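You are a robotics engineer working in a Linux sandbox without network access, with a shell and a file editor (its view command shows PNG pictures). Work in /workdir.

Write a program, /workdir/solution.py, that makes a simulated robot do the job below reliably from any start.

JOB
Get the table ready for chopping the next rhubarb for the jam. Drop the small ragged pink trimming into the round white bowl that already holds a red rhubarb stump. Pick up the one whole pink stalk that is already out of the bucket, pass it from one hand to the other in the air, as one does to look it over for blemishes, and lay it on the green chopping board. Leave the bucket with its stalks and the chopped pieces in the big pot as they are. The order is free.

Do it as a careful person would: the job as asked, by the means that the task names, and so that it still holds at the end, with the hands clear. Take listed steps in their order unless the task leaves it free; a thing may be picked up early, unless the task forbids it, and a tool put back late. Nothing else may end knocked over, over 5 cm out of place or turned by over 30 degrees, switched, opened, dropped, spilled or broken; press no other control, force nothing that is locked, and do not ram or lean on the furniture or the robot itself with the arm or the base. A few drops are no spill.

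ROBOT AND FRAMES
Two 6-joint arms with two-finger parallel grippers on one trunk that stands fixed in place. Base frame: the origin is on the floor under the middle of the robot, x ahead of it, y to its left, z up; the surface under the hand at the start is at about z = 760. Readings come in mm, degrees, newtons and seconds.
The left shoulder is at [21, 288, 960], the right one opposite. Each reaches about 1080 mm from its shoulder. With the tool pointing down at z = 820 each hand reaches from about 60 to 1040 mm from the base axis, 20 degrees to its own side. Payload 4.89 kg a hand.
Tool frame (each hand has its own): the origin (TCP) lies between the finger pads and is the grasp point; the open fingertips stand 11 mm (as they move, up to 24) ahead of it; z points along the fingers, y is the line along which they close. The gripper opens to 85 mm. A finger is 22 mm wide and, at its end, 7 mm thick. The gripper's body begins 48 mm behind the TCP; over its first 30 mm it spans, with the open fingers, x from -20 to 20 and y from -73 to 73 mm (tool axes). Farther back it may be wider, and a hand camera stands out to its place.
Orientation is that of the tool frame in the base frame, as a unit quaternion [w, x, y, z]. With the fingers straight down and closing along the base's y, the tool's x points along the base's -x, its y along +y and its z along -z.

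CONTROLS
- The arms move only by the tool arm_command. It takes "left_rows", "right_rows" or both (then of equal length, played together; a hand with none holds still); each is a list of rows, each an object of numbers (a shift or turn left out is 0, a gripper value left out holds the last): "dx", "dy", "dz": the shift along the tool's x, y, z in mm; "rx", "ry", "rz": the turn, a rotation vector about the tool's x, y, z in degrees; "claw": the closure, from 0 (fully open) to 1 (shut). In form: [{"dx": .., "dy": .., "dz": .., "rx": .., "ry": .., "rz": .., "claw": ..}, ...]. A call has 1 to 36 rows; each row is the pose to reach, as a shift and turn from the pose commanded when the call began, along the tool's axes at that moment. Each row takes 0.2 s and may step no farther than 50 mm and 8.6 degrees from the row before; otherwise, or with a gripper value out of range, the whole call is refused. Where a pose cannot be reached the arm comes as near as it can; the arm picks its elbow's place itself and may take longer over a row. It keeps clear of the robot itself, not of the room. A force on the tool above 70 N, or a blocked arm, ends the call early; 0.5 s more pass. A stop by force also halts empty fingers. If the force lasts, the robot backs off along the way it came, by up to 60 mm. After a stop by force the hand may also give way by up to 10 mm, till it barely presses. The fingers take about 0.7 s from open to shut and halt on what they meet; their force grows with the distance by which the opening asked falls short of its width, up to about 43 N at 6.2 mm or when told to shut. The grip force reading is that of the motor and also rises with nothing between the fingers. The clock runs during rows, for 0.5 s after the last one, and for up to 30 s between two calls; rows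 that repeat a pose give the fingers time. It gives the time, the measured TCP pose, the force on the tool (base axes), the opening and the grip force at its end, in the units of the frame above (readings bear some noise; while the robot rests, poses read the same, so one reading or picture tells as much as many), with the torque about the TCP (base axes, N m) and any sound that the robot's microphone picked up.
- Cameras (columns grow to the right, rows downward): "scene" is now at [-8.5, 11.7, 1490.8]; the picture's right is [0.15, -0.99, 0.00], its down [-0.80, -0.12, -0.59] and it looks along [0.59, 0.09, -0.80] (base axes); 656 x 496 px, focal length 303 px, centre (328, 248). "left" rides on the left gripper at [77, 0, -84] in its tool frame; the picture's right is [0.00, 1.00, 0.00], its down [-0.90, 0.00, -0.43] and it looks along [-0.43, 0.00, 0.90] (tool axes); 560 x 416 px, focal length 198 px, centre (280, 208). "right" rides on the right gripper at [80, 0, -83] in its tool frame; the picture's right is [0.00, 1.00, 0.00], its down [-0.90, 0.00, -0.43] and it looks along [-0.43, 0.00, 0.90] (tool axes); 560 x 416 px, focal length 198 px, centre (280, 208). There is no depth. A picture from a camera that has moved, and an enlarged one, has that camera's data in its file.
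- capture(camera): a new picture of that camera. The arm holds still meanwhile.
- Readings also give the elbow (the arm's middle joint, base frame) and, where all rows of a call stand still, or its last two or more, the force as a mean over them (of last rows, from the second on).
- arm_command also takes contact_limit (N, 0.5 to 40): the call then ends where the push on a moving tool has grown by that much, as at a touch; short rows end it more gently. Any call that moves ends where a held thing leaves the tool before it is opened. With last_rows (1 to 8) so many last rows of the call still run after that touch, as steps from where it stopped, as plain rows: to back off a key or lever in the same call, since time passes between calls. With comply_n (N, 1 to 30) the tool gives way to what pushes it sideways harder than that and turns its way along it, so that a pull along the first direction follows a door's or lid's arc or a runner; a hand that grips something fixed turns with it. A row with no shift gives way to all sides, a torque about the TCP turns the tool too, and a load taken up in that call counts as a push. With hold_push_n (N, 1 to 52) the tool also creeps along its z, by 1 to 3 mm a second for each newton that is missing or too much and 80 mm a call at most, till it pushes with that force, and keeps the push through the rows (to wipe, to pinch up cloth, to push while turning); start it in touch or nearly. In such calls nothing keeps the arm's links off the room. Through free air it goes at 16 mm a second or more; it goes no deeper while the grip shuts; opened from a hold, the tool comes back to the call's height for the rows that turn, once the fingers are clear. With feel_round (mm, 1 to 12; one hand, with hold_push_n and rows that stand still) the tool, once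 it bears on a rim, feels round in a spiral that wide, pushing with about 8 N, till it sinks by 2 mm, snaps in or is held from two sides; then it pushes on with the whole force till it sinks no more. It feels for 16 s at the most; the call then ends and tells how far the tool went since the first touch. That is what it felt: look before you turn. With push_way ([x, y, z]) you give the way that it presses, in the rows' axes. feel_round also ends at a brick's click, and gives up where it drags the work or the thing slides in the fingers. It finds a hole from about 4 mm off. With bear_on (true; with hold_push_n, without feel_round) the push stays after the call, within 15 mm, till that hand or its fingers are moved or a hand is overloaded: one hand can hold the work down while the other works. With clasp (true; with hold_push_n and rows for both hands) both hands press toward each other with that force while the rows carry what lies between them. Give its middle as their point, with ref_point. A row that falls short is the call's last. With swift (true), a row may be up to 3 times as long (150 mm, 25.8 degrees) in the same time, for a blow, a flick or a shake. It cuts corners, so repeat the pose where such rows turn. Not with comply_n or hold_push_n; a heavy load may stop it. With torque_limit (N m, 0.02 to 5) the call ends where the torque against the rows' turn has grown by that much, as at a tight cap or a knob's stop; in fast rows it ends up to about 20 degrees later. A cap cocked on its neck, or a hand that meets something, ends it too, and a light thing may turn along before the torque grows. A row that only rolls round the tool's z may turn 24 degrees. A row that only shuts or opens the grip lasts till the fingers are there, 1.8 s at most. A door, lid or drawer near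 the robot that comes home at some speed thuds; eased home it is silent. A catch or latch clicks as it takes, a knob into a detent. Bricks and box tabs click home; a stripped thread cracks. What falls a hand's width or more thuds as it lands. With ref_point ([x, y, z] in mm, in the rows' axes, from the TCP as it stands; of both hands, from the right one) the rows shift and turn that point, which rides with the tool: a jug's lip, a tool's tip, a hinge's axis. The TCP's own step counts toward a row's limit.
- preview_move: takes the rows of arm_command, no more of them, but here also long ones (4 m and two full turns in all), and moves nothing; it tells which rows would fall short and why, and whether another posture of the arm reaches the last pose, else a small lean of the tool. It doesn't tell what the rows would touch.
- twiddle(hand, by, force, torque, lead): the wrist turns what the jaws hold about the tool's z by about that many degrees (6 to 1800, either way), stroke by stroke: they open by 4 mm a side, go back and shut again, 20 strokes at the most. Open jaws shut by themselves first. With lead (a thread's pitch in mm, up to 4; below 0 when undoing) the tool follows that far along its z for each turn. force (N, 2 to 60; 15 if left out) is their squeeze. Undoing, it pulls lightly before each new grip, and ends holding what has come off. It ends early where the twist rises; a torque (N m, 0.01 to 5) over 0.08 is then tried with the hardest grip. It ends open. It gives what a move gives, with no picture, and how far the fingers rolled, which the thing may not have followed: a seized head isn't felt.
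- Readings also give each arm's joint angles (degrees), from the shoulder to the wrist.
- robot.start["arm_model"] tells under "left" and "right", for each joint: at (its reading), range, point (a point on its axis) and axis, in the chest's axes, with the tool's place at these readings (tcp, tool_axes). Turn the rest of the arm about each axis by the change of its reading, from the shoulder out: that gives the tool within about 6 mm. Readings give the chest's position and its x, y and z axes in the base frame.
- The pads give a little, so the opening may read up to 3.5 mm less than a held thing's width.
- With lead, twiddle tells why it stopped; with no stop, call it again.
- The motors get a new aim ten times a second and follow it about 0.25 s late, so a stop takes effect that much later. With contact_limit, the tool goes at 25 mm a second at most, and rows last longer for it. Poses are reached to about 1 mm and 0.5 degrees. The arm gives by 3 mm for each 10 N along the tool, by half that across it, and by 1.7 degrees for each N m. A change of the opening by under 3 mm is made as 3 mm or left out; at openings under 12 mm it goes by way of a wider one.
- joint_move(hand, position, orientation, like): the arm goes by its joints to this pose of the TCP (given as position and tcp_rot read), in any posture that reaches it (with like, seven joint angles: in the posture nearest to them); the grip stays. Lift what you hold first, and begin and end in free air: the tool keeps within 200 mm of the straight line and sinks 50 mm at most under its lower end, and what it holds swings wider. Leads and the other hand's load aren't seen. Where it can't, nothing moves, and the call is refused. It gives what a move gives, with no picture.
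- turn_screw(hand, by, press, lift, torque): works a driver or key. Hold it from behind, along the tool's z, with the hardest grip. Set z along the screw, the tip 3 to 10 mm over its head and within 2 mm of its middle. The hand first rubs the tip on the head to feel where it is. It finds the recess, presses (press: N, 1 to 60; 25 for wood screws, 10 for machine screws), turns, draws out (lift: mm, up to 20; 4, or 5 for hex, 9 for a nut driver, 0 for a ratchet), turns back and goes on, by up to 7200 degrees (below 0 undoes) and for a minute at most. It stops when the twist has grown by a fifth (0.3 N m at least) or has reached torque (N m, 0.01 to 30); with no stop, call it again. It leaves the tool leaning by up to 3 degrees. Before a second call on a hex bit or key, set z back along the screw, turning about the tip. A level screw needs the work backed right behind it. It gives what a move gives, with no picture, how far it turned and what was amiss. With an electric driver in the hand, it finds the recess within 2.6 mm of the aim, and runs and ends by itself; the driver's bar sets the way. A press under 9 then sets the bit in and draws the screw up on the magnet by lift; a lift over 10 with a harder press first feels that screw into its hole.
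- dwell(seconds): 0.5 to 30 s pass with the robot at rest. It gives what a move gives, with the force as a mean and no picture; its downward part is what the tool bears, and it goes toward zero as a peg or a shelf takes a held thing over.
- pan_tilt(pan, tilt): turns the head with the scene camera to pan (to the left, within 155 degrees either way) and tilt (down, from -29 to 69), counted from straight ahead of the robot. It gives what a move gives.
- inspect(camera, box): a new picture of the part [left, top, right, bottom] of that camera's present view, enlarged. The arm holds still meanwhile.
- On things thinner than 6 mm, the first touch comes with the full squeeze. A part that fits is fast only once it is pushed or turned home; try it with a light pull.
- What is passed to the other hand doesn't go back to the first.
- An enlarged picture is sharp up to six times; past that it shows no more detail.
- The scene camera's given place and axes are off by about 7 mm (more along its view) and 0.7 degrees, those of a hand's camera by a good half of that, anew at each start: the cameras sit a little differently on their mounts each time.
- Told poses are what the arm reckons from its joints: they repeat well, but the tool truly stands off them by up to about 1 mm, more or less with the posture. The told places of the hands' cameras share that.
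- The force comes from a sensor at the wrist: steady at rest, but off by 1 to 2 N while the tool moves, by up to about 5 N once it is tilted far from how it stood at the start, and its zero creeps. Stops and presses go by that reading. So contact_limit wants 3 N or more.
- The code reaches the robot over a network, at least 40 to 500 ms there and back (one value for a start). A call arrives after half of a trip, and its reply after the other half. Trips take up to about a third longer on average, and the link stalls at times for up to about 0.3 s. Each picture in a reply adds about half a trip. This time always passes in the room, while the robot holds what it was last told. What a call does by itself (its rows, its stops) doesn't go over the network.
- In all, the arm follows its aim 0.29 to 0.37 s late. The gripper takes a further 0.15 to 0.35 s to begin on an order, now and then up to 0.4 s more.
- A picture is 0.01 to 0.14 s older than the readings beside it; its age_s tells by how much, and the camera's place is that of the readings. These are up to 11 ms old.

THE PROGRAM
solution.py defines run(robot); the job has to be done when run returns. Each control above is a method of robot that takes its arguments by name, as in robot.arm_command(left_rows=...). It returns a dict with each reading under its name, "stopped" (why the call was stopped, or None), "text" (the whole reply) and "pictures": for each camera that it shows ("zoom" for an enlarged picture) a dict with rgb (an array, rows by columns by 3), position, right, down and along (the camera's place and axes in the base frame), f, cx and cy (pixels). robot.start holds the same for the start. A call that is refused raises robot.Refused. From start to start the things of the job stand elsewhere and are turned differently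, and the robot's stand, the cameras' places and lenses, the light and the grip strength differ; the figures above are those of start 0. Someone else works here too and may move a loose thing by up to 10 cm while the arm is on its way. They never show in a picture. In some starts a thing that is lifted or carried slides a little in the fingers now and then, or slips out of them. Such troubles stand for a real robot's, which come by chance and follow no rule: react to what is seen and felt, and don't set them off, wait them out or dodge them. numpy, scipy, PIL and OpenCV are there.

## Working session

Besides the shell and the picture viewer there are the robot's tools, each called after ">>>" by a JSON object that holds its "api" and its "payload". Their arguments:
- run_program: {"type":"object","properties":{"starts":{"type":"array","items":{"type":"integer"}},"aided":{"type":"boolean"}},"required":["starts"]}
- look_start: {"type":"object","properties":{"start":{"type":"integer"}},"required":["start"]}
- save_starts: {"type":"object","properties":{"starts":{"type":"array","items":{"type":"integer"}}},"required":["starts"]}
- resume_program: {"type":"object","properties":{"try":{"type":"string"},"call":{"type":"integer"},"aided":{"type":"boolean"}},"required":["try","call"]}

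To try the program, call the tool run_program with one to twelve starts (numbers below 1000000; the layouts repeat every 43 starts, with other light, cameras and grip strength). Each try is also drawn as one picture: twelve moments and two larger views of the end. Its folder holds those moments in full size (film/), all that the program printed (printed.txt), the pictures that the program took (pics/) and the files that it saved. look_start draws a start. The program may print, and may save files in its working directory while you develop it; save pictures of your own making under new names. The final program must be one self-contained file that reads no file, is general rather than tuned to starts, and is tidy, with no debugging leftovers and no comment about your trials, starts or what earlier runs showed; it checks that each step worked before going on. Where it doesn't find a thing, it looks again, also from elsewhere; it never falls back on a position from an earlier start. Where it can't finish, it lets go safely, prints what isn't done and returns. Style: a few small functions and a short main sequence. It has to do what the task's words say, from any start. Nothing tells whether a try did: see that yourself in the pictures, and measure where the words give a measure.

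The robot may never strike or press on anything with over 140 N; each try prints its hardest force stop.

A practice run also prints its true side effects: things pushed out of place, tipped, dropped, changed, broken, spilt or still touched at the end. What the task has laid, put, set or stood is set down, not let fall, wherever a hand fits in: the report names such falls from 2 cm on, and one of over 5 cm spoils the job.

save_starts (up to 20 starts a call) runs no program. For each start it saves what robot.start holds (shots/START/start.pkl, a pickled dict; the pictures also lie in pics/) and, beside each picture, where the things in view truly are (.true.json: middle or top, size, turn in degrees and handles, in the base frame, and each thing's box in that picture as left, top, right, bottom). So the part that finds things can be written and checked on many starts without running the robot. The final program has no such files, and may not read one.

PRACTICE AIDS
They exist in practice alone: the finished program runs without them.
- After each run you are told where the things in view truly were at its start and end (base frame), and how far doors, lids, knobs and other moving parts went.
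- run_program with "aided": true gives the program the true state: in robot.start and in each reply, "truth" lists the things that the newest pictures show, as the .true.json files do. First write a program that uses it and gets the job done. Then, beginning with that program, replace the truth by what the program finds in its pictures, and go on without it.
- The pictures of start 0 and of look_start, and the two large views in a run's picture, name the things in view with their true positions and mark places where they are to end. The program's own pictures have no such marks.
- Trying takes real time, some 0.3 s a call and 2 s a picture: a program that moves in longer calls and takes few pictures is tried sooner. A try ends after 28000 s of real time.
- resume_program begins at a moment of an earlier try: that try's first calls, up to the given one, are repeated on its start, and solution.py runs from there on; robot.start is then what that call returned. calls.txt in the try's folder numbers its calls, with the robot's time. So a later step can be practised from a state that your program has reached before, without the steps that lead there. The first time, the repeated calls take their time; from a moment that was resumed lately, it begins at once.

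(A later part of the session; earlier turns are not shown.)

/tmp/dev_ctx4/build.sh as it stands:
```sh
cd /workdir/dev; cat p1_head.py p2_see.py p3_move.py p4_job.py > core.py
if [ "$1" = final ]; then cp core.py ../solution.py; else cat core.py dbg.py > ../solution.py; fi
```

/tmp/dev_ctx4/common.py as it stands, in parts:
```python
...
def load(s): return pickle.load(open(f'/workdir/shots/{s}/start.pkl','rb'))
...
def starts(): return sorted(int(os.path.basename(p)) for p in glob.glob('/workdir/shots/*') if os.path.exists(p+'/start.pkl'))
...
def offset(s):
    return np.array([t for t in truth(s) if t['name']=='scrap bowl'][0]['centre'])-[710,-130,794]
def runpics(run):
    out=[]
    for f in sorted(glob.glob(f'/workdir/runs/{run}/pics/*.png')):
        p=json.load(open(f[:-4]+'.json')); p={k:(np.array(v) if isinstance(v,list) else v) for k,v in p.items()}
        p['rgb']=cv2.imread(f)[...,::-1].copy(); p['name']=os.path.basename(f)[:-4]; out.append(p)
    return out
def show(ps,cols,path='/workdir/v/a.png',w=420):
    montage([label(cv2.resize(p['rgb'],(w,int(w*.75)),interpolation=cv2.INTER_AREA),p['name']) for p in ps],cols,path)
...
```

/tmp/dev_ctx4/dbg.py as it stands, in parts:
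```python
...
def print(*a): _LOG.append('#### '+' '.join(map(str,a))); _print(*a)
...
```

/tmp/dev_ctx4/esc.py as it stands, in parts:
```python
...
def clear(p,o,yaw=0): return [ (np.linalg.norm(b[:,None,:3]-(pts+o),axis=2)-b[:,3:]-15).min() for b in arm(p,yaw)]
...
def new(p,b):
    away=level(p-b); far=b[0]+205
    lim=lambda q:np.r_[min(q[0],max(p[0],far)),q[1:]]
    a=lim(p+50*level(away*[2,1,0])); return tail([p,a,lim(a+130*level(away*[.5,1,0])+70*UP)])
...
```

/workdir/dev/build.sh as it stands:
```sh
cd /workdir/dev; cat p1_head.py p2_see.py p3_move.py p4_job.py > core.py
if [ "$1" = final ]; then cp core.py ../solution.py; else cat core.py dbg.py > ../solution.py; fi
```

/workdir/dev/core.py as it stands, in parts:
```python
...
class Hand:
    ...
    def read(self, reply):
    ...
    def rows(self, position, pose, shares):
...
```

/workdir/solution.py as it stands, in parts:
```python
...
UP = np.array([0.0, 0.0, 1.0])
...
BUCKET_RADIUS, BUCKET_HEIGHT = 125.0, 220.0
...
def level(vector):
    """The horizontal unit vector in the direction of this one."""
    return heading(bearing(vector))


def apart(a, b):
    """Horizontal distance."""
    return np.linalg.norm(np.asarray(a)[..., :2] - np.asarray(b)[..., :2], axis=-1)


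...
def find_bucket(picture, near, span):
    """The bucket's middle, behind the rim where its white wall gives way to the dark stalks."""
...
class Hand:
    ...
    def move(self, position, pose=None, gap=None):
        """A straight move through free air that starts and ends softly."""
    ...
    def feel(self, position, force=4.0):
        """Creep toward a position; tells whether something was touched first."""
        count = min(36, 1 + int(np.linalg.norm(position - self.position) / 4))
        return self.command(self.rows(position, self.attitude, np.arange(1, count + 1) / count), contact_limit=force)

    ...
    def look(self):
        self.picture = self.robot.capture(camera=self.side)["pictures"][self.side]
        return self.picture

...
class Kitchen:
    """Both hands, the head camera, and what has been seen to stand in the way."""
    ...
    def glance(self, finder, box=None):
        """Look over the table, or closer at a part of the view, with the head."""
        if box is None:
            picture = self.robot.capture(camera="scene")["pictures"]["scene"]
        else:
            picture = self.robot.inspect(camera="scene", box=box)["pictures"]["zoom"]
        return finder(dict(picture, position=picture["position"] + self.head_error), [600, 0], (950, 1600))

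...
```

>>> {"api": "run_program", "payload": {"starts": [2024,2026,2028,2030,2032,2034,2036,2040,2043,2045,2048,2052]}}

```text
start 2024: the program ran to its end; ended at 144 s after 75 calls; force stops 0; side effects: none; picture: runs/035_start2024/film.png
truly, at the start (base frame, mm): rhubarb trimming middle [613.0, -94.0, 765.0], turned -24.0 degrees; scrap bowl middle [760.0, -130.0, 794.0], turned 90.0 degrees; rhubarb stalk middle [353.0, 224.0, 769.0], turned 103.0 degrees; chopping board middle [424.0, -129.0, 764.0], turned 91.0 degrees; rhubarb stalk middle [452.0, -387.0, 962.0], turned 91.0 degrees; stock pot middle [713.0, 174.0, 840.0], turned 94.0 degrees; rhubarb piece middle [678.0, 171.0, 775.0], turned 90.0 degrees; rhubarb piece middle [676.0, 206.0, 772.0], turned 90.0 degrees; rhubarb piece middle [681.0, 136.0, 773.0], turned 90.0 degrees; rhubarb piece middle [711.0, 208.0, 772.0], turned 90.0 degrees; rhubarb stalk middle [531.0, -423.0, 1023.0], turned 97.0 degrees; rhubarb piece middle [708.0, 243.0, 772.0], turned 90.0 degrees; rhubarb piece middle [713.0, 173.0, 771.0], turned 90.0 degrees; rhubarb piece middle [683.0, 101.0, 773.0], turned 90.0 degrees; rhubarb stalk middle [437.0, -470.0, 1001.0], turned 152.0 degrees; rhubarb piece middle [715.0, 138.0, 772.0], turned 90.0 degrees
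truly, at the end (base frame, mm): rhubarb trimming middle [748.0, -125.0, 789.0], turned -38.0 degrees; scrap bowl middle [760.0, -130.0, 794.0], turned 90.0 degrees; rhubarb stalk middle [409.0, -126.0, 777.0], turned 59.0 degrees; chopping board middle [424.0, -129.0, 764.0], turned 91.0 degrees; rhubarb stalk middle [452.0, -387.0, 962.0], turned 91.0 degrees; rhubarb stalk middle [437.0, -470.0, 1001.0], turned 152.0 degrees; sugar tub middle [610.0, 500.0, 833.0], turned 50.0 degrees; rhubarb stalk middle [531.0, -423.0, 1023.0], turned 97.0 degrees; rhubarb stalk middle [427.0, -461.0, 967.0], turned 109.0 degrees
truly, parts that move: bucket handle turns from 0 (shut) to 251 (open) degrees: -0 at the start, -0 to -0 on the way, -0 at the end; shutter button slides from 0 (shut) to 2 (open) mm: -0 at the start, -0 to -0 on the way, -0 at the end
done: the trimming into the bowl
done: the stalk onto the board

start 2026: the program ran to its end; ended at 128 s after 71 calls; force stops 0; side effects: none; picture: runs/035_start2026/film.png
truly, at the start (base frame, mm): rhubarb trimming middle [618.0, -172.0, 765.0], turned 64.0 degrees; scrap bowl middle [760.0, -230.0, 794.0], turned 90.0 degrees; rhubarb stalk middle [396.0, 180.0, 769.0], turned -158.0 degrees; chopping board middle [424.0, -229.0, 764.0], turned 91.0 degrees; rhubarb stalk middle [452.0, -487.0, 962.0], turned 91.0 degrees; rhubarb stalk middle [531.0, -523.0, 1023.0], turned 97.0 degrees; rhubarb stalk middle [546.0, -502.0, 959.0], turned 40.0 degrees; rhubarb stalk middle [437.0, -570.0, 1001.0], turned 152.0 degrees; rhubarb stalk middle [427.0, -561.0, 967.0], turned 109.0 degrees; rhubarb stalk middle [511.0, -489.0, 902.0], turned 95.0 degrees; rhubarb stalk middle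 [488.0, -576.0, 996.0], turned 163.0 degrees; rhubarb stalk middle [477.0, -536.0, 901.0], turned 58.0 degrees; rhubarb stalk middle [577.0, -548.0, 959.0], turned -9.0 degrees; rhubarb stalk middle [471.0, -596.0, 961.0], turned 115.0 degrees; rhubarb stalk middle [450.0, -602.0, 969.0], turned -155.0 degrees; rhubarb stalk middle [521.0, -573.0, 934.0], turned 119.0 degrees
truly, at the end (base frame, mm): rhubarb trimming middle [762.0, -244.0, 798.0], turned 68.0 degrees; scrap bowl middle [760.0, -230.0, 794.0], turned 90.0 degrees; rhubarb stalk middle [402.0, -231.0, 777.0], turned -121.0 degrees; chopping board middle [424.0, -229.0, 764.0], turned 91.0 degrees; sugar tub middle [610.0, 400.0, 833.0], turned 50.0 degrees
truly, parts that move: shutter button slides from 0 (shut) to 2 (open) mm: -0 at the start, -0 to -0 on the way, -0 at the end; bucket handle turns from 0 (shut) to 251 (open) degrees: -0 at the start, -0 to -0 on the way, -0 at the end
done: the trimming into the bowl
done: the stalk onto the board

start 2028: the program ran to its end; ended at 148 s after 71 calls; force stops 0; side effects: none; picture: runs/035_start2028/film.png
truly, at the start (base frame, mm): rhubarb trimming middle [599.0, -91.0, 765.0], turned 5.0 degrees; scrap bowl middle [760.0, -130.0, 794.0], turned 90.0 degrees; rhubarb stalk middle [316.0, 221.0, 769.0], turned 94.0 degrees; chopping board middle [424.0, -128.0, 764.0], turned 91.0 degrees; rhubarb stalk middle [531.0, -423.0, 1023.0], turned 97.0 degrees; rhubarb stalk middle [546.0, -402.0, 959.0], turned 40.0 degrees; rhubarb stalk middle [577.0, -448.0, 959.0], turned -9.0 degrees; rhubarb stalk middle [590.0, -470.0, 988.0], turned 88.0 degrees; rhubarb stalk middle [589.0, -429.0, 907.0], turned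 7.0 degrees; rhubarb stalk middle [615.0, -484.0, 933.0], turned -31.0 degrees; rhubarb stalk middle [511.0, -388.0, 902.0], turned 95.0 degrees; rhubarb stalk middle [452.0, -387.0, 962.0], turned 91.0 degrees; rhubarb stalk middle [569.0, -456.0, 897.0], turned 1.0 degrees; rhubarb stalk middle [547.0, -465.0, 913.0], turned -7.0 degrees; rhubarb stalk middle [522.0, -472.0, 934.0], turned 119.0 degrees; rhubarb stalk middle [489.0, -476.0, 996.0], turned 163.0 degrees
truly, at the end (base frame, mm): rhubarb trimming middle [751.0, -128.0, 789.0], turned -46.0 degrees; scrap bowl middle [760.0, -130.0, 794.0], turned 90.0 degrees; rhubarb stalk middle [409.0, -130.0, 777.0], turned 60.0 degrees; chopping board middle [424.0, -128.0, 764.0], turned 91.0 degrees; rhubarb stalk middle [452.0, -387.0, 962.0], turned 91.0 degrees; rhubarb stalk middle [437.0, -470.0, 1001.0], turned 152.0 degrees; sugar tub middle [610.0, 500.0, 833.0], turned 50.0 degrees; rhubarb stalk middle [531.0, -423.0, 1023.0], turned 97.0 degrees
truly, parts that move: bucket handle turns from 0 (shut) to 251 (open) degrees: -0 at the start, -0 to -0 on the way, -0 at the end; shutter button slides from 0 (shut) to 2 (open) mm: -0 at the start, -0 to -0 on the way, -0 at the end
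done: the trimming into the bowl
done: the stalk onto the board

start 2030: the program ran to its end; ended at 169 s after 90 calls; force stops 0; side effects: none; picture: runs/035_start2030/film.png
truly, at the start (base frame, mm): rhubarb trimming middle [675.0, -144.0, 765.0], turned -13.0 degrees; scrap bowl middle [810.0, -180.0, 794.0], turned 90.0 degrees; rhubarb stalk middle [443.0, 209.0, 769.0], turned -126.0 degrees; chopping board middle [474.0, -179.0, 764.0], turned 91.0 degrees; rhubarb stalk middle [502.0, -437.0, 962.0], turned 91.0 degrees; rhubarb stalk middle [581.0, -473.0, 1023.0], turned 97.0 degrees; rhubarb stalk middle [487.0, -520.0, 1001.0], turned 152.0 degrees; rhubarb stalk middle [477.0, -511.0, 967.0], turned 109.0 degrees; rhubarb stalk middle [596.0, -452.0, 959.0], turned 40.0 degrees; rhubarb stalk middle [561.0, -439.0, 902.0], turned 95.0 degrees; rhubarb stalk middle [538.0, -526.0, 996.0], turned 163.0 degrees; rhubarb stalk middle [527.0, -486.0, 901.0], turned 58.0 degrees; rhubarb stalk middle [500.0, -552.0, 969.0], turned -155.0 degrees; stock pot middle [763.0, 124.0, 840.0], turned 94.0 degrees; rhubarb stalk middle [521.0, -546.0, 961.0], turned 115.0 degrees; rhubarb stalk middle [479.0, -566.0, 991.0], turned 134.0 degrees
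truly, at the end (base frame, mm): rhubarb trimming middle [817.0, -189.0, 794.0], turned 58.0 degrees; scrap bowl middle [810.0, -180.0, 794.0], turned 90.0 degrees; rhubarb stalk middle [460.0, -174.0, 777.0], turned -122.0 degrees; chopping board middle [474.0, -179.0, 764.0], turned 91.0 degrees
truly, parts that move: shutter button slides from 0 (shut) to 2 (open) mm: -0 at the start, -0 to -0 on the way, -0 at the end; bucket handle turns from 0 (shut) to 251 (open) degrees: -0 at the start, -0 to -0 on the way, -0 at the end
done: the trimming into the bowl
done: the stalk onto the board

start 2032: the program ran to its end; ended at 136 s after 71 calls; force stops 0; side effects: none; picture: runs/035_start2032/film.png
truly, at the start (base frame, mm): rhubarb trimming middle [611.0, -263.0, 765.0], turned 90.0 degrees; scrap bowl middle [760.0, -230.0, 794.0], turned 90.0 degrees; rhubarb stalk middle [386.0, 138.0, 769.0], turned 118.0 degrees; chopping board middle [424.0, -229.0, 764.0], turned 91.0 degrees; rhubarb stalk middle [452.0, -487.0, 962.0], turned 91.0 degrees; stock pot middle [713.0, 74.0, 840.0], turned 94.0 degrees; rhubarb stalk middle [531.0, -523.0, 1023.0], turned 97.0 degrees; rhubarb piece middle [678.0, 71.0, 775.0], turned 90.0 degrees; rhubarb stalk middle [546.0, -502.0, 959.0], turned 40.0 degrees; rhubarb stalk middle [437.0, -570.0, 1001.0], turned 152.0 degrees; rhubarb stalk middle [427.0, -561.0, 967.0], turned 109.0 degrees; rhubarb piece middle [681.0, 36.0, 773.0], turned 90.0 degrees; rhubarb stalk middle [511.0, -489.0, 902.0], turned 95.0 degrees; rhubarb piece middle [713.0, 73.0, 771.0], turned 90.0 degrees; rhubarb stalk middle [488.0, -576.0, 996.0], turned 163.0 degrees; rhubarb piece middle [711.0, 108.0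, 772.0], turned 90.0 degrees
truly, at the end (base frame, mm): rhubarb trimming middle [767.0, -244.0, 796.0], turned 96.0 degrees; scrap bowl middle [760.0, -230.0, 794.0], turned 90.0 degrees; rhubarb stalk middle [421.0, -231.0, 777.0], turned 60.0 degrees; chopping board middle [424.0, -229.0, 764.0], turned 91.0 degrees; sugar tub middle [610.0, 400.0, 833.0], turned 50.0 degrees
truly, parts that move: shutter button slides from 0 (shut) to 2 (open) mm: -0 at the start, -0 to -0 on the way, -0 at the end; bucket handle turns from 0 (shut) to 251 (open) degrees: -0 at the start, -0 to -0 on the way, -0 at the end
done: the trimming into the bowl
done: the stalk onto the board

start 2034: the program ran to its end; ended at 139 s after 75 calls; force stops 0; side effects: none; picture: runs/035_start2034/film.png
truly, at the start (base frame, mm): rhubarb trimming middle [611.0, -86.0, 765.0], turned -19.0 degrees; scrap bowl middle [760.0, -130.0, 794.0], turned 90.0 degrees; rhubarb stalk middle [453.0, 343.0, 769.0], turned -85.0 degrees; chopping board middle [424.0, -129.0, 764.0], turned 91.0 degrees; rhubarb stalk middle [452.0, -387.0, 962.0], turned 91.0 degrees; rhubarb stalk middle [531.0, -423.0, 1023.0], turned 97.0 degrees; rhubarb stalk middle [427.0, -461.0, 967.0], turned 109.0 degrees; rhubarb stalk middle [437.0, -470.0, 1001.0], turned 152.0 degrees; stock pot middle [713.0, 174.0, 840.0], turned 94.0 degrees; rhubarb stalk middle [546.0, -402.0, 959.0], turned 40.0 degrees; rhubarb stalk middle [511.0, -389.0, 902.0], turned 95.0 degrees; rhubarb stalk middle [477.0, -436.0, 901.0], turned 58.0 degrees; rhubarb stalk middle [488.0, -476.0, 996.0], turned 163.0 degrees; rhubarb piece middle [678.0, 171.0, 775.0], turned 90.0 degrees; sugar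 tub middle [610.0, 500.0, 833.0], turned 50.0 degrees; rhubarb stalk middle [450.0, -502.0, 969.0], turned -155.0 degrees
truly, at the end (base frame, mm): rhubarb trimming middle [742.0, -124.0, 788.0], turned -35.0 degrees; scrap bowl middle [760.0, -130.0, 794.0], turned 90.0 degrees; rhubarb stalk middle [407.0, -130.0, 777.0], turned -123.0 degrees; chopping board middle [424.0, -129.0, 764.0], turned 91.0 degrees; rhubarb stalk middle [452.0, -387.0, 962.0], turned 91.0 degrees; rhubarb stalk middle [437.0, -470.0, 1001.0], turned 152.0 degrees; sugar tub middle [610.0, 500.0, 833.0], turned 50.0 degrees; rhubarb stalk middle [531.0, -423.0, 1023.0], turned 97.0 degrees; rhubarb stalk middle [427.0, -461.0, 967.0], turned 109.0 degrees
truly, parts that move: bucket handle turns from 0 (shut) to 251 (open) degrees: -0 at the start, -0 to -0 on the way, -0 at the end; shutter button slides from 0 (shut) to 2 (open) mm: -0 at the start, -0 to -0 on the way, -0 at the end
done: the trimming into the bowl
done: the stalk onto the board

start 2036: the program ran to its end; ended at 162 s after 71 calls; force stops 0; side effects: none; picture: runs/035_start2036/film.png
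truly, at the start (base frame, mm): rhubarb trimming middle [611.0, -263.0, 765.0], turned 90.0 degrees; scrap bowl middle [760.0, -230.0, 794.0], turned 90.0 degrees; rhubarb stalk middle [454.0, 149.0, 769.0], turned -105.0 degrees; chopping board middle [424.0, -229.0, 764.0], turned 91.0 degrees; rhubarb stalk middle [452.0, -487.0, 962.0], turned 91.0 degrees; rhubarb stalk middle [531.0, -523.0, 1023.0], turned 97.0 degrees; rhubarb stalk middle [437.0, -570.0, 1001.0], turned 152.0 degrees; rhubarb stalk middle [427.0, -561.0, 967.0], turned 109.0 degrees; rhubarb stalk middle [546.0, -502.0, 959.0], turned 40.0 degrees; rhubarb stalk middle [488.0, -576.0, 996.0], turned 163.0 degrees; rhubarb stalk middle [511.0, -489.0, 902.0], turned 95.0 degrees; rhubarb stalk middle [477.0, -536.0, 901.0], turned 58.0 degrees; rhubarb stalk middle [450.0, -602.0, 969.0], turned -155.0 degrees; rhubarb stalk middle [471.0, -596.0, 961.0], turned 115.0 degrees; rhubarb stalk middle [429.0, -616.0, 991.0], turned 134.0 degrees; rhubarb stalk middle [423.0, -615.0, 975.0], turned 180.0 degrees
truly, at the end (base frame, mm): rhubarb trimming middle [767.0, -237.0, 795.0], turned 95.0 degrees; scrap bowl middle [760.0, -230.0, 794.0], turned 90.0 degrees; rhubarb stalk middle [414.0, -226.0, 777.0], turned -122.0 degrees; chopping board middle [424.0, -229.0, 764.0], turned 91.0 degrees; sugar tub middle [610.0, 400.0, 833.0], turned 50.0 degrees
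truly, parts that move: shutter button slides from 0 (shut) to 2 (open) mm: -0 at the start, -0 to -0 on the way, -0 at the end; bucket handle turns from 0 (shut) to 251 (open) degrees: -0 at the start, -0 to -0 on the way, -0 at the end
done: the trimming into the bowl
done: the stalk onto the board

start 2040: the program ran to its end; ended at 125 s after 71 calls; force stops 0; side effects: stalk was pushed out of place; picture: runs/035_start2040/film.png
truly, at the start (base frame, mm): rhubarb trimming middle [560.0, -88.0, 765.0], turned -150.0 degrees; scrap bowl middle [710.0, -130.0, 794.0], turned 90.0 degrees; rhubarb stalk middle [381.0, 328.0, 769.0], turned 78.0 degrees; chopping board middle [374.0, -129.0, 764.0], turned 91.0 degrees; rhubarb stalk middle [481.0, -423.0, 1023.0], turned 97.0 degrees; rhubarb stalk middle [496.0, -402.0, 959.0], turned 40.0 degrees; rhubarb stalk middle [402.0, -387.0, 962.0], turned 91.0 degrees; rhubarb stalk middle [527.0, -448.0, 959.0], turned -9.0 degrees; rhubarb stalk middle [540.0, -470.0, 988.0], turned 88.0 degrees; rhubarb stalk middle [461.0, -389.0, 902.0], turned 95.0 degrees; rhubarb stalk middle [438.0, -476.0, 996.0], turned 163.0 degrees; rhubarb stalk middle [539.0, -429.0, 907.0], turned 7.0 degrees; rhubarb stalk middle [387.0, -470.0, 1001.0], turned 152.0 degrees; rhubarb stalk middle [471.0, -473.0, 934.0], turned 119.0 degrees; rhubarb stalk middle [377.0, -461.0, 967.0], turned 109.0 degrees; rhubarb stalk middle [497.0, -465.0, 913.0], turned -7.0 degrees
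truly, at the end (base frame, mm): rhubarb trimming middle [717.0, -120.0, 792.0], turned -158.0 degrees; scrap bowl middle [710.0, -130.0, 794.0], turned 90.0 degrees; rhubarb stalk middle [362.0, -128.0, 777.0], turned 60.0 degrees; chopping board middle [374.0, -129.0, 764.0], turned 91.0 degrees; rhubarb stalk middle [450.0, -445.0, 1029.0], turned 123.0 degrees; rhubarb stalk middle [402.0, -387.0, 962.0], turned 91.0 degrees; sugar tub middle [560.0, 500.0, 833.0], turned 50.0 degrees; rhubarb stalk middle [387.0, -470.0, 1001.0], turned 152.0 degrees; rhubarb stalk middle [377.0, -461.0, 967.0], turned 109.0 degrees; rhubarb stalk middle [438.0, -476.0, 995.0], turned 163.0 degrees; rhubarb stalk middle [379.0, -516.0, 991.0], turned 134.0 degrees; rhubarb stalk middle [373.0, -515.0, 975.0], turned 180.0 degrees
truly, parts that move: shutter button slides from 0 (shut) to 2 (open) mm: -0 at the start, -0 to -0 on the way, -0 at the end; bucket handle turns from 0 (shut) to 251 (open) degrees: -0 at the start, -0 to -0 on the way, -0 at the end
done: the trimming into the bowl
done: the stalk onto the board

start 2043: the program ran to its end; ended at 191 s after 90 calls; force stops 0; side effects: none; picture: runs/035_start2043/film.png
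truly, at the start (base frame, mm): rhubarb trimming middle [611.0, -263.0, 765.0], turned 90.0 degrees; scrap bowl middle [760.0, -230.0, 794.0], turned 90.0 degrees; rhubarb stalk middle [357.0, 100.0, 769.0], turned 128.0 degrees; chopping board middle [424.0, -229.0, 764.0], turned 91.0 degrees; rhubarb stalk middle [452.0, -487.0, 962.0], turned 91.0 degrees; rhubarb stalk middle [531.0, -523.0, 1023.0], turned 97.0 degrees; stock pot middle [713.0, 74.0, 840.0], turned 94.0 degrees; rhubarb stalk middle [546.0, -502.0, 959.0], turned 40.0 degrees; rhubarb stalk middle [437.0, -570.0, 1001.0], turned 152.0 degrees; rhubarb stalk middle [427.0, -561.0, 967.0], turned 109.0 degrees; rhubarb stalk middle [511.0, -489.0, 902.0], turned 95.0 degrees; rhubarb piece middle [678.0, 71.0, 775.0], turned 90.0 degrees; rhubarb stalk middle [488.0, -576.0, 996.0], turned 163.0 degrees; rhubarb piece middle [676.0, 106.0, 772.0], turned 90.0 degrees; rhubarb piece middle [681.0, 36.0, 773.0], turned 90.0 degrees; rhubarb stalk middle [477.0, -536.0, 901.0], turned 58.0 degrees
truly, at the end (base frame, mm): rhubarb trimming middle [773.0, -244.0, 794.0], turned 113.0 degrees; scrap bowl middle [760.0, -230.0, 794.0], turned 90.0 degrees; rhubarb stalk middle [420.0, -232.0, 777.0], turned 59.0 degrees; chopping board middle [424.0, -229.0, 764.0], turned 91.0 degrees; sugar tub middle [610.0, 400.0, 833.0], turned 50.0 degrees
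truly, parts that move: shutter button slides from 0 (shut) to 2 (open) mm: -0 at the start, -0 to -0 on the way, -0 at the end; bucket handle turns from 0 (shut) to 251 (open) degrees: -0 at the start, -0 to -0 on the way, -0 at the end
went wrong: the trimming slipped out of the left hand
done: the trimming into the bowl
done: the stalk onto the board

start 2045: the program ran to its end; ended at 138 s after 71 calls; force stops 0; side effects: none; picture: runs/035_start2045/film.png
truly, at the start (base frame, mm): rhubarb trimming middle [670.0, -76.0, 765.0], turned 128.0 degrees; scrap bowl middle [810.0, -130.0, 794.0], turned 90.0 degrees; rhubarb stalk middle [385.0, 245.0, 769.0], turned -79.0 degrees; chopping board middle [474.0, -129.0, 764.0], turned 91.0 degrees; rhubarb stalk middle [502.0, -387.0, 962.0], turned 91.0 degrees; rhubarb stalk middle [581.0, -423.0, 1023.0], turned 97.0 degrees; rhubarb stalk middle [487.0, -470.0, 1001.0], turned 152.0 degrees; rhubarb stalk middle [596.0, -402.0, 959.0], turned 40.0 degrees; rhubarb stalk middle [477.0, -461.0, 967.0], turned 109.0 degrees; rhubarb stalk middle [538.0, -476.0, 996.0], turned 163.0 degrees; rhubarb stalk middle [561.0, -389.0, 902.0], turned 95.0 degrees; rhubarb stalk middle [527.0, -436.0, 901.0], turned 58.0 degrees; stock pot middle [763.0, 174.0, 840.0], turned 94.0 degrees; rhubarb stalk middle [500.0, -502.0, 969.0], turned -155.0 degrees; rhubarb stalk middle [521.0, -496.0, 961.0], turned 115.0 degrees; rhubarb stalk middle [627.0, -448.0, 959.0], turned -9.0 degrees
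truly, at the end (base frame, mm): rhubarb trimming middle [817.0, -147.0, 795.0], turned 80.0 degrees; scrap bowl middle [810.0, -130.0, 794.0], turned 90.0 degrees; rhubarb stalk middle [465.0, -128.0, 777.0], turned -121.0 degrees; chopping board middle [474.0, -129.0, 764.0], turned 91.0 degrees
truly, parts that move: shutter button slides from 0 (shut) to 2 (open) mm: -0 at the start, -0 to -0 on the way, -0 at the end; bucket handle turns from 0 (shut) to 251 (open) degrees: -0 at the start, -0 to -0 on the way, -0 at the end
done: the trimming into the bowl
done: the stalk onto the board

start 2048: the program ran to its end; ended at 139 s after 75 calls; force stops 0; side effects: none; picture: runs/035_start2048/film.png
truly, at the start (base frame, mm): rhubarb trimming middle [635.0, -152.0, 765.0], turned -178.0 degrees; scrap bowl middle [760.0, -180.0, 794.0], turned 90.0 degrees; rhubarb stalk middle [375.0, 226.0, 769.0], turned 61.0 degrees; chopping board middle [424.0, -179.0, 764.0], turned 91.0 degrees; rhubarb stalk middle [531.0, -473.0, 1023.0], turned 97.0 degrees; rhubarb stalk middle [452.0, -437.0, 962.0], turned 91.0 degrees; rhubarb stalk middle [546.0, -452.0, 959.0], turned 40.0 degrees; rhubarb stalk middle [437.0, -520.0, 1001.0], turned 152.0 degrees; stock pot middle [713.0, 124.0, 840.0], turned 94.0 degrees; rhubarb stalk middle [488.0, -526.0, 996.0], turned 163.0 degrees; rhubarb stalk middle [427.0, -511.0, 967.0], turned 109.0 degrees; rhubarb stalk middle [511.0, -439.0, 902.0], turned 95.0 degrees; rhubarb stalk middle [577.0, -498.0, 959.0], turned -9.0 degrees; rhubarb stalk middle [590.0, -520.0, 988.0], turned 88.0 degrees; rhubarb piece middle [643.0, 118.0, 775.0], turned 90.0 degrees; rhubarb piece middle [673.0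, 191.0, 772.0], turned 90.0 degrees
truly, at the end (base frame, mm): rhubarb trimming middle [764.0, -176.0, 793.0], turned -170.0 degrees; scrap bowl middle [760.0, -180.0, 794.0], turned 90.0 degrees; rhubarb stalk middle [413.0, -183.0, 777.0], turned 60.0 degrees; chopping board middle [424.0, -179.0, 764.0], turned 91.0 degrees; sugar tub middle [610.0, 450.0, 833.0], turned 50.0 degrees; rhubarb stalk middle [452.0, -437.0, 962.0], turned 91.0 degrees
truly, parts that move: shutter button slides from 0 (shut) to 2 (open) mm: -0 at the start, -0 to -0 on the way, -0 at the end; bucket handle turns from 0 (shut) to 251 (open) degrees: -0 at the start, -0 to -0 on the way, -0 at the end
done: the trimming into the bowl
done: the stalk onto the board

start 2052: the program ran to its end; ended at 128 s after 71 calls; force stops 0; side effects: none; picture: runs/035_start2052/film.png
truly, at the start (base frame, mm): rhubarb trimming middle [666.0, -223.0, 765.0], turned 168.0 degrees; scrap bowl middle [810.0, -230.0, 794.0], turned 90.0 degrees; rhubarb stalk middle [428.0, 253.0, 769.0], turned 84.0 degrees; chopping board middle [474.0, -229.0, 764.0], turned 91.0 degrees; rhubarb stalk middle [502.0, -487.0, 962.0], turned 91.0 degrees; stock pot middle [763.0, 74.0, 840.0], turned 94.0 degrees; rhubarb stalk middle [581.0, -523.0, 1023.0], turned 97.0 degrees; rhubarb stalk middle [596.0, -502.0, 959.0], turned 40.0 degrees; rhubarb piece middle [763.0, 73.0, 771.0], turned 90.0 degrees; rhubarb stalk middle [487.0, -570.0, 1001.0], turned 152.0 degrees; rhubarb piece middle [765.0, 38.0, 772.0], turned 90.0 degrees; rhubarb stalk middle [477.0, -561.0, 967.0], turned 109.0 degrees; rhubarb stalk middle [561.0, -489.0, 902.0], turned 95.0 degrees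; rhubarb piece middle [768.0, 4.0, 773.0], turned 90.0 degrees; rhubarb piece middle [795.0, 111.0, 771.0], turned 90.0 degrees; rhubarb piece middle [798.0, 76.0, 771.0], turned 90.0 degrees
truly, at the end (base frame, mm): rhubarb trimming middle [823.0, -235.0, 793.0], turned 122.0 degrees; scrap bowl middle [810.0, -230.0, 794.0], turned 90.0 degrees; rhubarb stalk middle [457.0, -231.0, 777.0], turned 60.0 degrees; chopping board middle [474.0, -229.0, 764.0], turned 91.0 degrees
truly, parts that move: shutter button slides from 0 (shut) to 2 (open) mm: -0 at the start, -0 to -0 on the way, -0 at the end; bucket handle turns from 0 (shut) to 251 (open) degrees: -0 at the start, -0 to -0 on the way, -0 at the end
done: the trimming into the bowl
done: the stalk onto the board
```

```bash
cd /workdir; cat runs/035_start2040/calls.txt | head -16; ls runs/035_start2040/pics/*.png | xargs -n1 basename | tr '\n' ' '; python3 -c "
import sys; sys.path.insert(0,'dev')
from common import *
P=runpics('035_start2040')
S=[p for p in P if 'scene' in p['name']]
for p in P[:5]: print(p['name'],p['position'].round())
R=[p for p in P if 'right' in p['name']]
show([S[0],S[1],R[0],S[2],S[6],S[-1]],3,w=600)
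"; cat dev/esc.py | head -50
```

```text
1 3.1 s arm_command
2 4.3 s pan_tilt
3 4.4 s capture
4 4.5 s capture
5 7.9 s arm_command
6 10.0 s arm_command
7 12.0 s arm_command
8 14.5 s arm_command
9 14.6 s capture
10 14.7 s capture
11 14.9 s capture
12 15.1 s capture
13 20.2 s arm_command
14 22.6 s arm_command
15 22.7 s capture
16 24.5 s arm_command
000_left.png 000_right.png 000_scene.png 003_scene.png 004_right.png 010_scene.png 011_scene.png 012_scene.png 013_scene.png 017_left.png 019_left.png 031_left.png 037_left.png 042_scene.png 043_scene.png 044_scene.png 045_scene.png 046_scene.png 051_right.png 062_left.png 076_scene.png 079_scene.png 088_scene.png 089_scene.png 000_left [ 441.  212. 1230.]
000_right [ 448. -198. 1230.]
000_scene [ -11.    8. 1488.]
003_scene [  -9.    0. 1489.]
004_right [ 448. -198. 1230.]
from common import *
exec(open('core.py').read())
np.set_printoptions(precision=0,suppress=True,linewidth=200)
seen={}
for s in starts():
    o=offset(s)
    for t in truth(s):
        if t['name']=='rhubarb stalk' and t['centre'][2]>880: seen.setdefault(int(t['size'][0]),(np.array(t['centre'])-o,t['size'],t['yaw']))
pts=[]
for L,(c,size,yaw) in sorted(seen.items()):
    dz=c[2]-772; h=np.sqrt(max((L/2)**2-dz**2,0)); d=heading(yaw)
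    if d@(c-[470,-520,0])<0: d=-d
    tip=c+h*d+dz*UP
    if L==593: line=[c+[10,-40,30],np.array([475,-330,1165.]),np.array([449,-208,1206.])]
    elif L==472: line=[c+[0,-20,15],np.array([395,-310,1070.]),np.array([390,-233,1110.])]
    elif L==419: line=[np.array([470,-400,960.]),np.array([436,-180,821.])]
    else: line=[c,tip]
    for a,b in zip(line,line[1:]): pts+=list(np.linspace(a,b,12))
    if __name__=='__main__' and tip[2]>1120: print(L,c,line[-1],end='; ')
pts=np.array(pts)
base=np.array([60,-420,960.])
def arm(p,yaw=0):
    d=apart(p,base); az=bearing(p-base)-np.degrees(np.arcsin(134/d)); r=np.sqrt(d*d-134**2)-100; z=p[2]+242-960
    D=np.hypot(r,z); a=np.arctan2(z,r)+np.arccos(np.clip((425**2+D*D-392**2)/(2*425*D),-1,1))
    e=base+425*(np.cos(a)*heading(az)+np.sin(a)*UP); w=base+r*heading(az)+z*UP; side=heading(az+90)
    links=[np.c_[np.linspace(e,w,9),[64,55,46,46,46,46,46,46,52]],np.c_[np.linspace(base,e,8)+138*side,[62]*8],np.c_[[w+134*side,p+242*UP],[55,55]]]
    gap=85; finger = [(gap / 2 + 2, 8, 9), (gap / 2 + 10, -10, 13), (gap / 2 + 20, -30, 13),(44 + gap / 6, -55, 14), (44 + gap / 6, -78, 14)]
    hand = np.array([(0, s * y, z, r) for y, z, r in finger for s in (-1, 1)]+ [(0, 0, z, 42) for z in (-105, -150, -195)] + [(55, 0, -115, 15), (85, 0, -95, 24)])
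    return np.vstack(links),np.c_[p+rotation(attitude(yaw)).apply(hand[:,:3]),hand[:,3]]
def clear(p,o,yaw=0): return [ (np.linalg.norm(b[:,None,:3]-(pts+o),axis=2)-b[:,3:]-15).min() for b in arm(p,yaw)]
def tail(P):
    p=P[-1]; return P+[at_height(np.minimum(p[:2],[600,100]),OVER_STALKS),np.array([250,-250,OVER_STALKS])]
def old(p,b):
    away=level(p-b); a=p+50*level(away*[2,1,0]); return tail([p,a,a+130*level(away*[.5,1,0])+70*UP])
def new(p,b):
    away=level(p-b); far=b[0]+205
    lim=lambda q:np.r_[min(q[0],max(p[0],far)),q[1:]]
    a=lim(p+50*level(away*[2,1,0])); return tail([p,a,lim(a+130*level(away*[.5,1,0])+70*UP)])
def new2(p,b):
    away=level(p-b); out=np.clip(b[0]+200-p[0],-50,50) if away[0]>0.05 else 50*away[0]
    a=p+50*level([max(out,0) if away[0]>0.05 else out,35,0]); return tail([p,a,a+[0,130,70]])
if __name__=='__main__':
    print()
    for s in starts():
        st=load(s); o=offset(s); p=np.array(st['right_position']); b=o+[445,-505,980]
        row=[]
        for pol in (old,new,new2):
            P=pol(p,b); C=np.array([clear(x,o) for u,v in zip(P,P[1:]) for x in np.linspace(u,v,12)]); row.append(C.min(0))
        c0=np.array(clear(p,o))
        if min(r.min() for r in row)<45: print(s,o[:2],p-o,'start',c0,'old',row[0],'new',row[1],'new2',row[2])
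```

View /workdir/v/a.png

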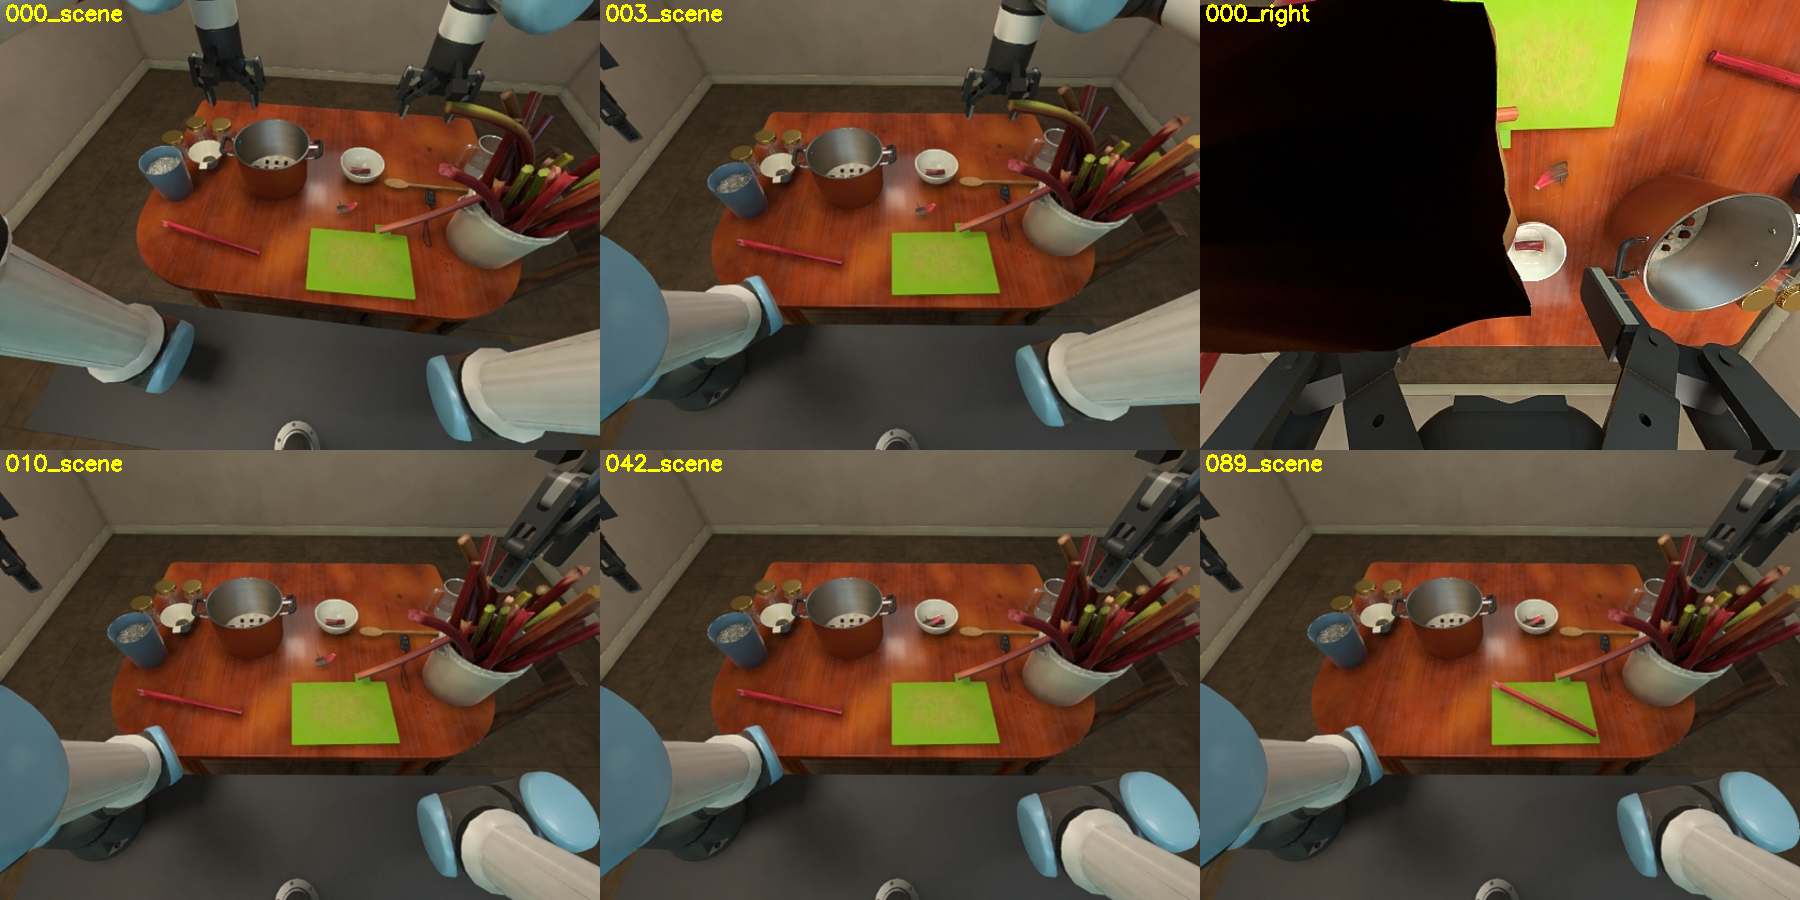

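```bash
cd /workdir; bash dev/build.sh final; cat >> solution.py <<'E'

def run(robot):
    np.set_printoptions(precision=0,suppress=True)
    k=Kitchen(robot); right=k.right
    def tr():
        r=robot.capture(camera='scene'); T=r.get('truth') or []; T=T['things'] if isinstance(T,dict) else T
        return [(t['centre'],t['yaw'],t['tilt']) for t in T if t['name']=='rhubarb stalk' and t['size'][0]>585]
    beside = right.position - [0, 200, 0]
    seen = [k.glance(find_bucket), find_bucket(right.look(), beside, (700, 600))]
    print(right.position,seen,tr())
    bucket = min((b for b in seen if b is not None), key=lambda b: apart(b, right.position), default=beside)
    away = level(right.position - bucket)
    farthest = [max(right.position[0], bucket[0] + BUCKET_RADIUS + 80), np.inf, np.inf]
    a=np.minimum(right.position + 50 * level(away * [2, 1, 0]), farthest); p=right.position.copy()
    print(away,a)
    for s in (.1,.2,.35,.5,.75,1):
        print(right.feel(p+s*(a-p),force=5),right.position,tr())
    b=np.minimum(right.position + 130 * level(away * [0.5, 1, 0]) + 70 * UP, farthest); p=right.position.copy()
    for s in (.15,.3,.5,1):
        print(right.move(p+s*(b-p)),right.position,tr())
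E
```

```text
(no output)
```

>>> {"api": "resume_program", "payload": {"try": "035_start2040", "call": 2, "aided": true}}

```text
start 2040: the program ran to its end; ended at 19 s after 23 calls; force stops 0; side effects: stalk was pushed out of place; stalk is still touched; picture: runs/036_start2040/film.png
truly, at the start (base frame, mm): rhubarb trimming middle [560.0, -88.0, 765.0], turned -150.0 degrees; scrap bowl middle [710.0, -130.0, 794.0], turned 90.0 degrees; rhubarb stalk middle [381.0, 328.0, 769.0], turned 78.0 degrees; chopping board middle [374.0, -129.0, 764.0], turned 91.0 degrees; rhubarb stalk middle [481.0, -423.0, 1023.0], turned 97.0 degrees; rhubarb stalk middle [496.0, -402.0, 959.0], turned 40.0 degrees; rhubarb stalk middle [402.0, -387.0, 962.0], turned 91.0 degrees; rhubarb stalk middle [527.0, -448.0, 959.0], turned -9.0 degrees; rhubarb stalk middle [540.0, -470.0, 988.0], turned 88.0 degrees; rhubarb stalk middle [461.0, -389.0, 902.0], turned 95.0 degrees; rhubarb stalk middle [438.0, -476.0, 996.0], turned 163.0 degrees; rhubarb stalk middle [539.0, -429.0, 907.0], turned 7.0 degrees; rhubarb stalk middle [387.0, -470.0, 1001.0], turned 152.0 degrees; rhubarb stalk middle [471.0, -473.0, 934.0], turned 119.0 degrees; rhubarb stalk middle [377.0, -461.0, 967.0], turned 109.0 degrees; rhubarb stalk middle [497.0, -465.0, 913.0], turned -7.0 degrees
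truly, at the end (base frame, mm): rhubarb trimming middle [560.0, -88.0, 765.0], turned -150.0 degrees; scrap bowl middle [710.0, -130.0, 794.0], turned 90.0 degrees; rhubarb stalk middle [381.0, 328.0, 769.0], turned 78.0 degrees; chopping board middle [374.0, -129.0, 764.0], turned 91.0 degrees; rhubarb stalk middle [450.0, -445.0, 1029.0], turned 123.0 degrees; rhubarb stalk middle [402.0, -387.0, 962.0], turned 90.0 degrees; rhubarb stalk middle [387.0, -470.0, 1001.0], turned 152.0 degrees; rhubarb stalk middle [438.0, -476.0, 995.0], turned 163.0 degrees; rhubarb stalk middle [377.0, -461.0, 967.0], turned 109.0 degrees; rhubarb stalk middle [496.0, -402.0, 959.0], turned 40.0 degrees; rhubarb stalk middle [379.0, -516.0, 991.0], turned 134.0 degrees; rhubarb stalk middle [400.0, -502.0, 969.0], turned -155.0 degrees; rhubarb stalk middle [373.0, -515.0, 975.0], turned 180.0 degrees; rhubarb stalk middle [421.0, -496.0, 960.0], turned 115.0 degrees; rhubarb stalk middle [464.0, -388.0, 902.0], turned 94.0 degrees; rhubarb stalk middle [527.0, -448.0, 959.0], turned -9.0 degrees
[ 524. -199. 1144.] [array([ 451., -501.,  980.]), array([ 762., -157.,  980.])] [([481.0, -423.0, 1023.0], 97.0, 50)]
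[-1. -0.  0.] [ 474. -204. 1144.]
False [ 519. -199. 1144.] [([481.0, -423.0, 1023.0], 97.0, 50)]
False [ 514. -201. 1144.] [([481.0, -423.0, 1023.0], 97.0, 50)]
False [ 507. -200. 1144.] [([481.0, -423.0, 1023.0], 97.0, 50)]
False [ 499. -202. 1144.] [([481.0, -423.0, 1023.0], 97.0, 50)]
False [ 487. -202. 1144.] [([481.0, -423.0, 1023.0], 97.0, 50)]
False [ 474. -204. 1144.] [([478.0, -424.0, 1022.0], 100.0, 51)]
None [ 456. -210. 1154.] [([471.0, -427.0, 1023.0], 104.0, 52)]
None [ 438. -217. 1166.] [([465.0, -429.0, 1023.0], 108.0, 53)]
None [ 413. -226. 1179.] [([460.0, -432.0, 1024.0], 112.0, 55)]
None [ 351. -248. 1214.] [([450.0, -445.0, 1029.0], 123.0, 64)]
```

```bash
cd /workdir/dev; bash build.sh final; cat > ev4.py <<'E'
from common import *
exec(open('core.py').read())
np.set_printoptions(precision=0,suppress=True,linewidth=200)
def arr(p): return {k:(np.array(v) if isinstance(v,list) else v) for k,v in p.items()}
seen=set(); rows=[]
for d in sorted(glob.glob('/workdir/runs/0*_start*'))[::-1]:
    s=int(d.split('start')[1])
    if s in seen or not os.path.exists(d+'/pics/004_right.png') or not os.path.exists(d+'/pics/003_scene.png') or not os.path.exists(d+'/pics/010_scene.png') or int(d.split('/')[-1][:3]) in (28,34,36): continue
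    seen.add(s); P={p['name']:p for p in runpics(d.split('/')[-1])}
    ref=find_bucket(P['010_scene'],[600,0],(950,1600)); pos=P['004_right']['position']+[80,0,-83]
    rows.append((f'run{s}',ref,pos,P['003_scene'],P['004_right']))
for s in starts():
    st=load(s); rows.append((f'shot{s}',offset(s)+[445,-505,980],np.array(st['right_position']),arr(st['pictures']['scene']),arr(st['pictures']['right'])))
for n,ref,pos,sc,ha in rows:
    a=find_bucket(sc,[600,0],(950,1600)); b=find_bucket(ha,pos-[0,200,0],(700,600))
    e=[None if x is None else apart(x,ref) for x in (a,b)]
    if any(x is None or x>70 for x in e): print(n,'bucket-hand',(ref-pos)[:2],'head',None if a is None else (a-ref)[:2],'hand',None if b is None else ((b-ref)[:2],(b-pos)[:2]))
print(len(rows)); D=np.array([(r[1]-r[2])[:2] for r in rows]); print(D.min(0),D.max(0)); D=np.array([r[2] for r in rows]); print(D.min(0),D.max(0))
E
python3 ev4.py
```

```text
run2040 bucket-hand [ -77. -301.] head [-0. -0.] hand (array([310., 344.]), array([233.,  43.]))
run1033 bucket-hand [-212. -141.] head [3. 4.] hand None
run215 bucket-hand [-246.  -65.] head [-12. -16.] hand None
run129 bucket-hand [-185. -173.] head [-2. -3.] hand None
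shot4 bucket-hand [-112. -261.] head [-6.  7.] hand (array([87., 24.]), array([ -26., -237.]))
shot6 bucket-hand [ 140. -364.] head None hand (array([-6., 36.]), array([ 134., -328.]))
shot7 bucket-hand [-215. -163.] head [ -3. -49.] hand None
shot10 bucket-hand [-142. -203.] head [9. 6.] hand None
shot26 bucket-hand [-112. -279.] head [ 7. -2.] hand (array([80., 11.]), array([ -32., -268.]))
shot129 bucket-hand [-184. -176.] head [1. 2.] hand None
shot133 bucket-hand [-111. -281.] head [38. 37.] hand (array([81., 10.]), array([ -31., -271.]))
shot172 bucket-hand [-150. -179.] head [-6. 10.] hand (array([ 455., -256.]), array([ 305., -435.]))
shot215 bucket-hand [-253. -101.] head [ 6. 33.] hand None
shot272 bucket-hand [-122. -245.] head [ 6. -3.] hand (array([75., 11.]), array([ -47., -234.]))
shot287 bucket-hand [-136. -218.] head [-6.  9.] hand (array([78., -2.]), array([ -58., -220.]))
shot301 bucket-hand [-133. -214.] head [ 7. 10.] hand (array([80.,  2.]), array([ -53., -212.]))
83
[-253. -378.] [158. -65.]
[ 305. -413. 1040.] [ 714. -159. 1148.]
```

```bash
cd /workdir; python3 - <<'E'
def sub(f,a,b):
    s=open(f).read(); assert s.count(a)==1,(f,a,s.count(a)); open(f,'w').write(s.replace(a,b))
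sub('dev/p4_job.py',"""    beside = right.position - [0, 200, 0]
    seen = [kitchen.glance(find_bucket), find_bucket(right.look(), beside, (700, 600))]
    bucket = min((b for b in seen if b is not None), key=lambda b: apart(b, right.position), default=beside)
""","""    beside = right.position - [0, 280, 0]
    seen = (kitchen.glance(find_bucket), find_bucket(right.look(), beside, (700, 440)), beside)
    bucket = next(b for b in seen if b is not None)
""")
E
cd dev; bash build.sh final; sed -i 's/pos-\[0,200,0\],(700,600)/pos-[0,280,0],(700,440)/' ev4.py; python3 ev4.py | cut -c1-130
cat > esc2.py <<'E'
from esc import *
rng=np.random.default_rng(0)
S=[(np.array(load(s)['right_position']),offset(s)) for s in starts()]
R=np.array([p-o for p,o in S]); A=np.array([p for p,o in S]); print('rel',R.min(0),R.max(0),R.std(0),'abs',A.std(0))
n=0; bad=[]
for k in range(1500):
    p,o=S[rng.integers(len(S))]; o=S[rng.integers(len(S))][1] if k%2 else o; p=p+rng.uniform(-1,1,3)*[35,35,15]; p[2]=min(p[2],1148)
    c0=np.array(clear(p,o))
    if c0.min()<0: continue
    n+=1; P=new(p,o+[445,-505,980]); C=np.array([[clear(x,o) for x in np.linspace(u,v,8)] for u,v in zip(P,P[1:])])
    if C.min()<-3: bad.append((p-o,o[:2],c0,C.min((0,1)),C.min((1,2)).argmin()))
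print(n,len(bad))
for b in bad[:40]: print(*b)
E
python3 esc2.py
```

```text
run2040 bucket-hand [ -77. -301.] head [-0. -0.] hand None
run1033 bucket-hand [-212. -141.] head [3. 4.] hand None
run215 bucket-hand [-246.  -65.] head [-12. -16.] hand None
run129 bucket-hand [-185. -173.] head [-2. -3.] hand None
shot4 bucket-hand [-112. -261.] head [-6.  7.] hand (array([87., 24.]), array([ -26., -237.]))
shot6 bucket-hand [ 140. -364.] head None hand (array([-6., 36.]), array([ 134., -328.]))
shot7 bucket-hand [-215. -163.] head [ -3. -49.] hand None
shot10 bucket-hand [-142. -203.] head [9. 6.] hand None
shot26 bucket-hand [-112. -279.] head [ 7. -2.] hand (array([80., 11.]), array([ -32., -268.]))
shot129 bucket-hand [-184. -176.] head [1. 2.] hand None
shot133 bucket-hand [-111. -281.] head [38. 37.] hand (array([81., 10.]), array([ -31., -271.]))
shot172 bucket-hand [-150. -179.] head [-6. 10.] hand (array([ 455., -256.]), array([ 305., -435.]))
shot201 bucket-hand [-164. -179.] head [5. 2.] hand (array([ 442., -261.]), array([ 278., -440.]))
shot215 bucket-hand [-253. -101.] head [ 6. 33.] hand None
shot272 bucket-hand [-122. -245.] head [ 6. -3.] hand (array([75., 11.]), array([ -47., -234.]))
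shot287 bucket-hand [-136. -218.] head [-6.  9.] hand (array([77., -1.]), array([ -59., -219.]))
shot301 bucket-hand [-133. -214.] head [ 7. 10.] hand (array([76.,  6.]), array([ -58., -208.]))
83
[-253. -378.] [158. -65.]
[ 305. -413. 1040.] [ 714. -159. 1148.]
rel [ 288. -404. 1040.] [ 698. -127. 1148.] [130.  55.  29.] abs [108.  54.  29.]
1041 6
[ 530. -251. 1139.] [50.  0.] [92.  2.] [72. -5.] 0
[ 512. -210. 1026.] [0. 0.] [4. 6.] [-4.  6.] 0
[ 511. -255. 1128.] [100. -50.] [88.  5.] [ 88. -21.] 0
[ 512. -310. 1118.] [100.   0.] [76.  1.] [ 75. -12.] 0
[ 506. -289. 1119.] [50.  0.] [77.  1.] [ 77. -17.] 0
[ 514. -305. 1130.] [50.  0.] [86.  1.] [85. -8.] 0
```

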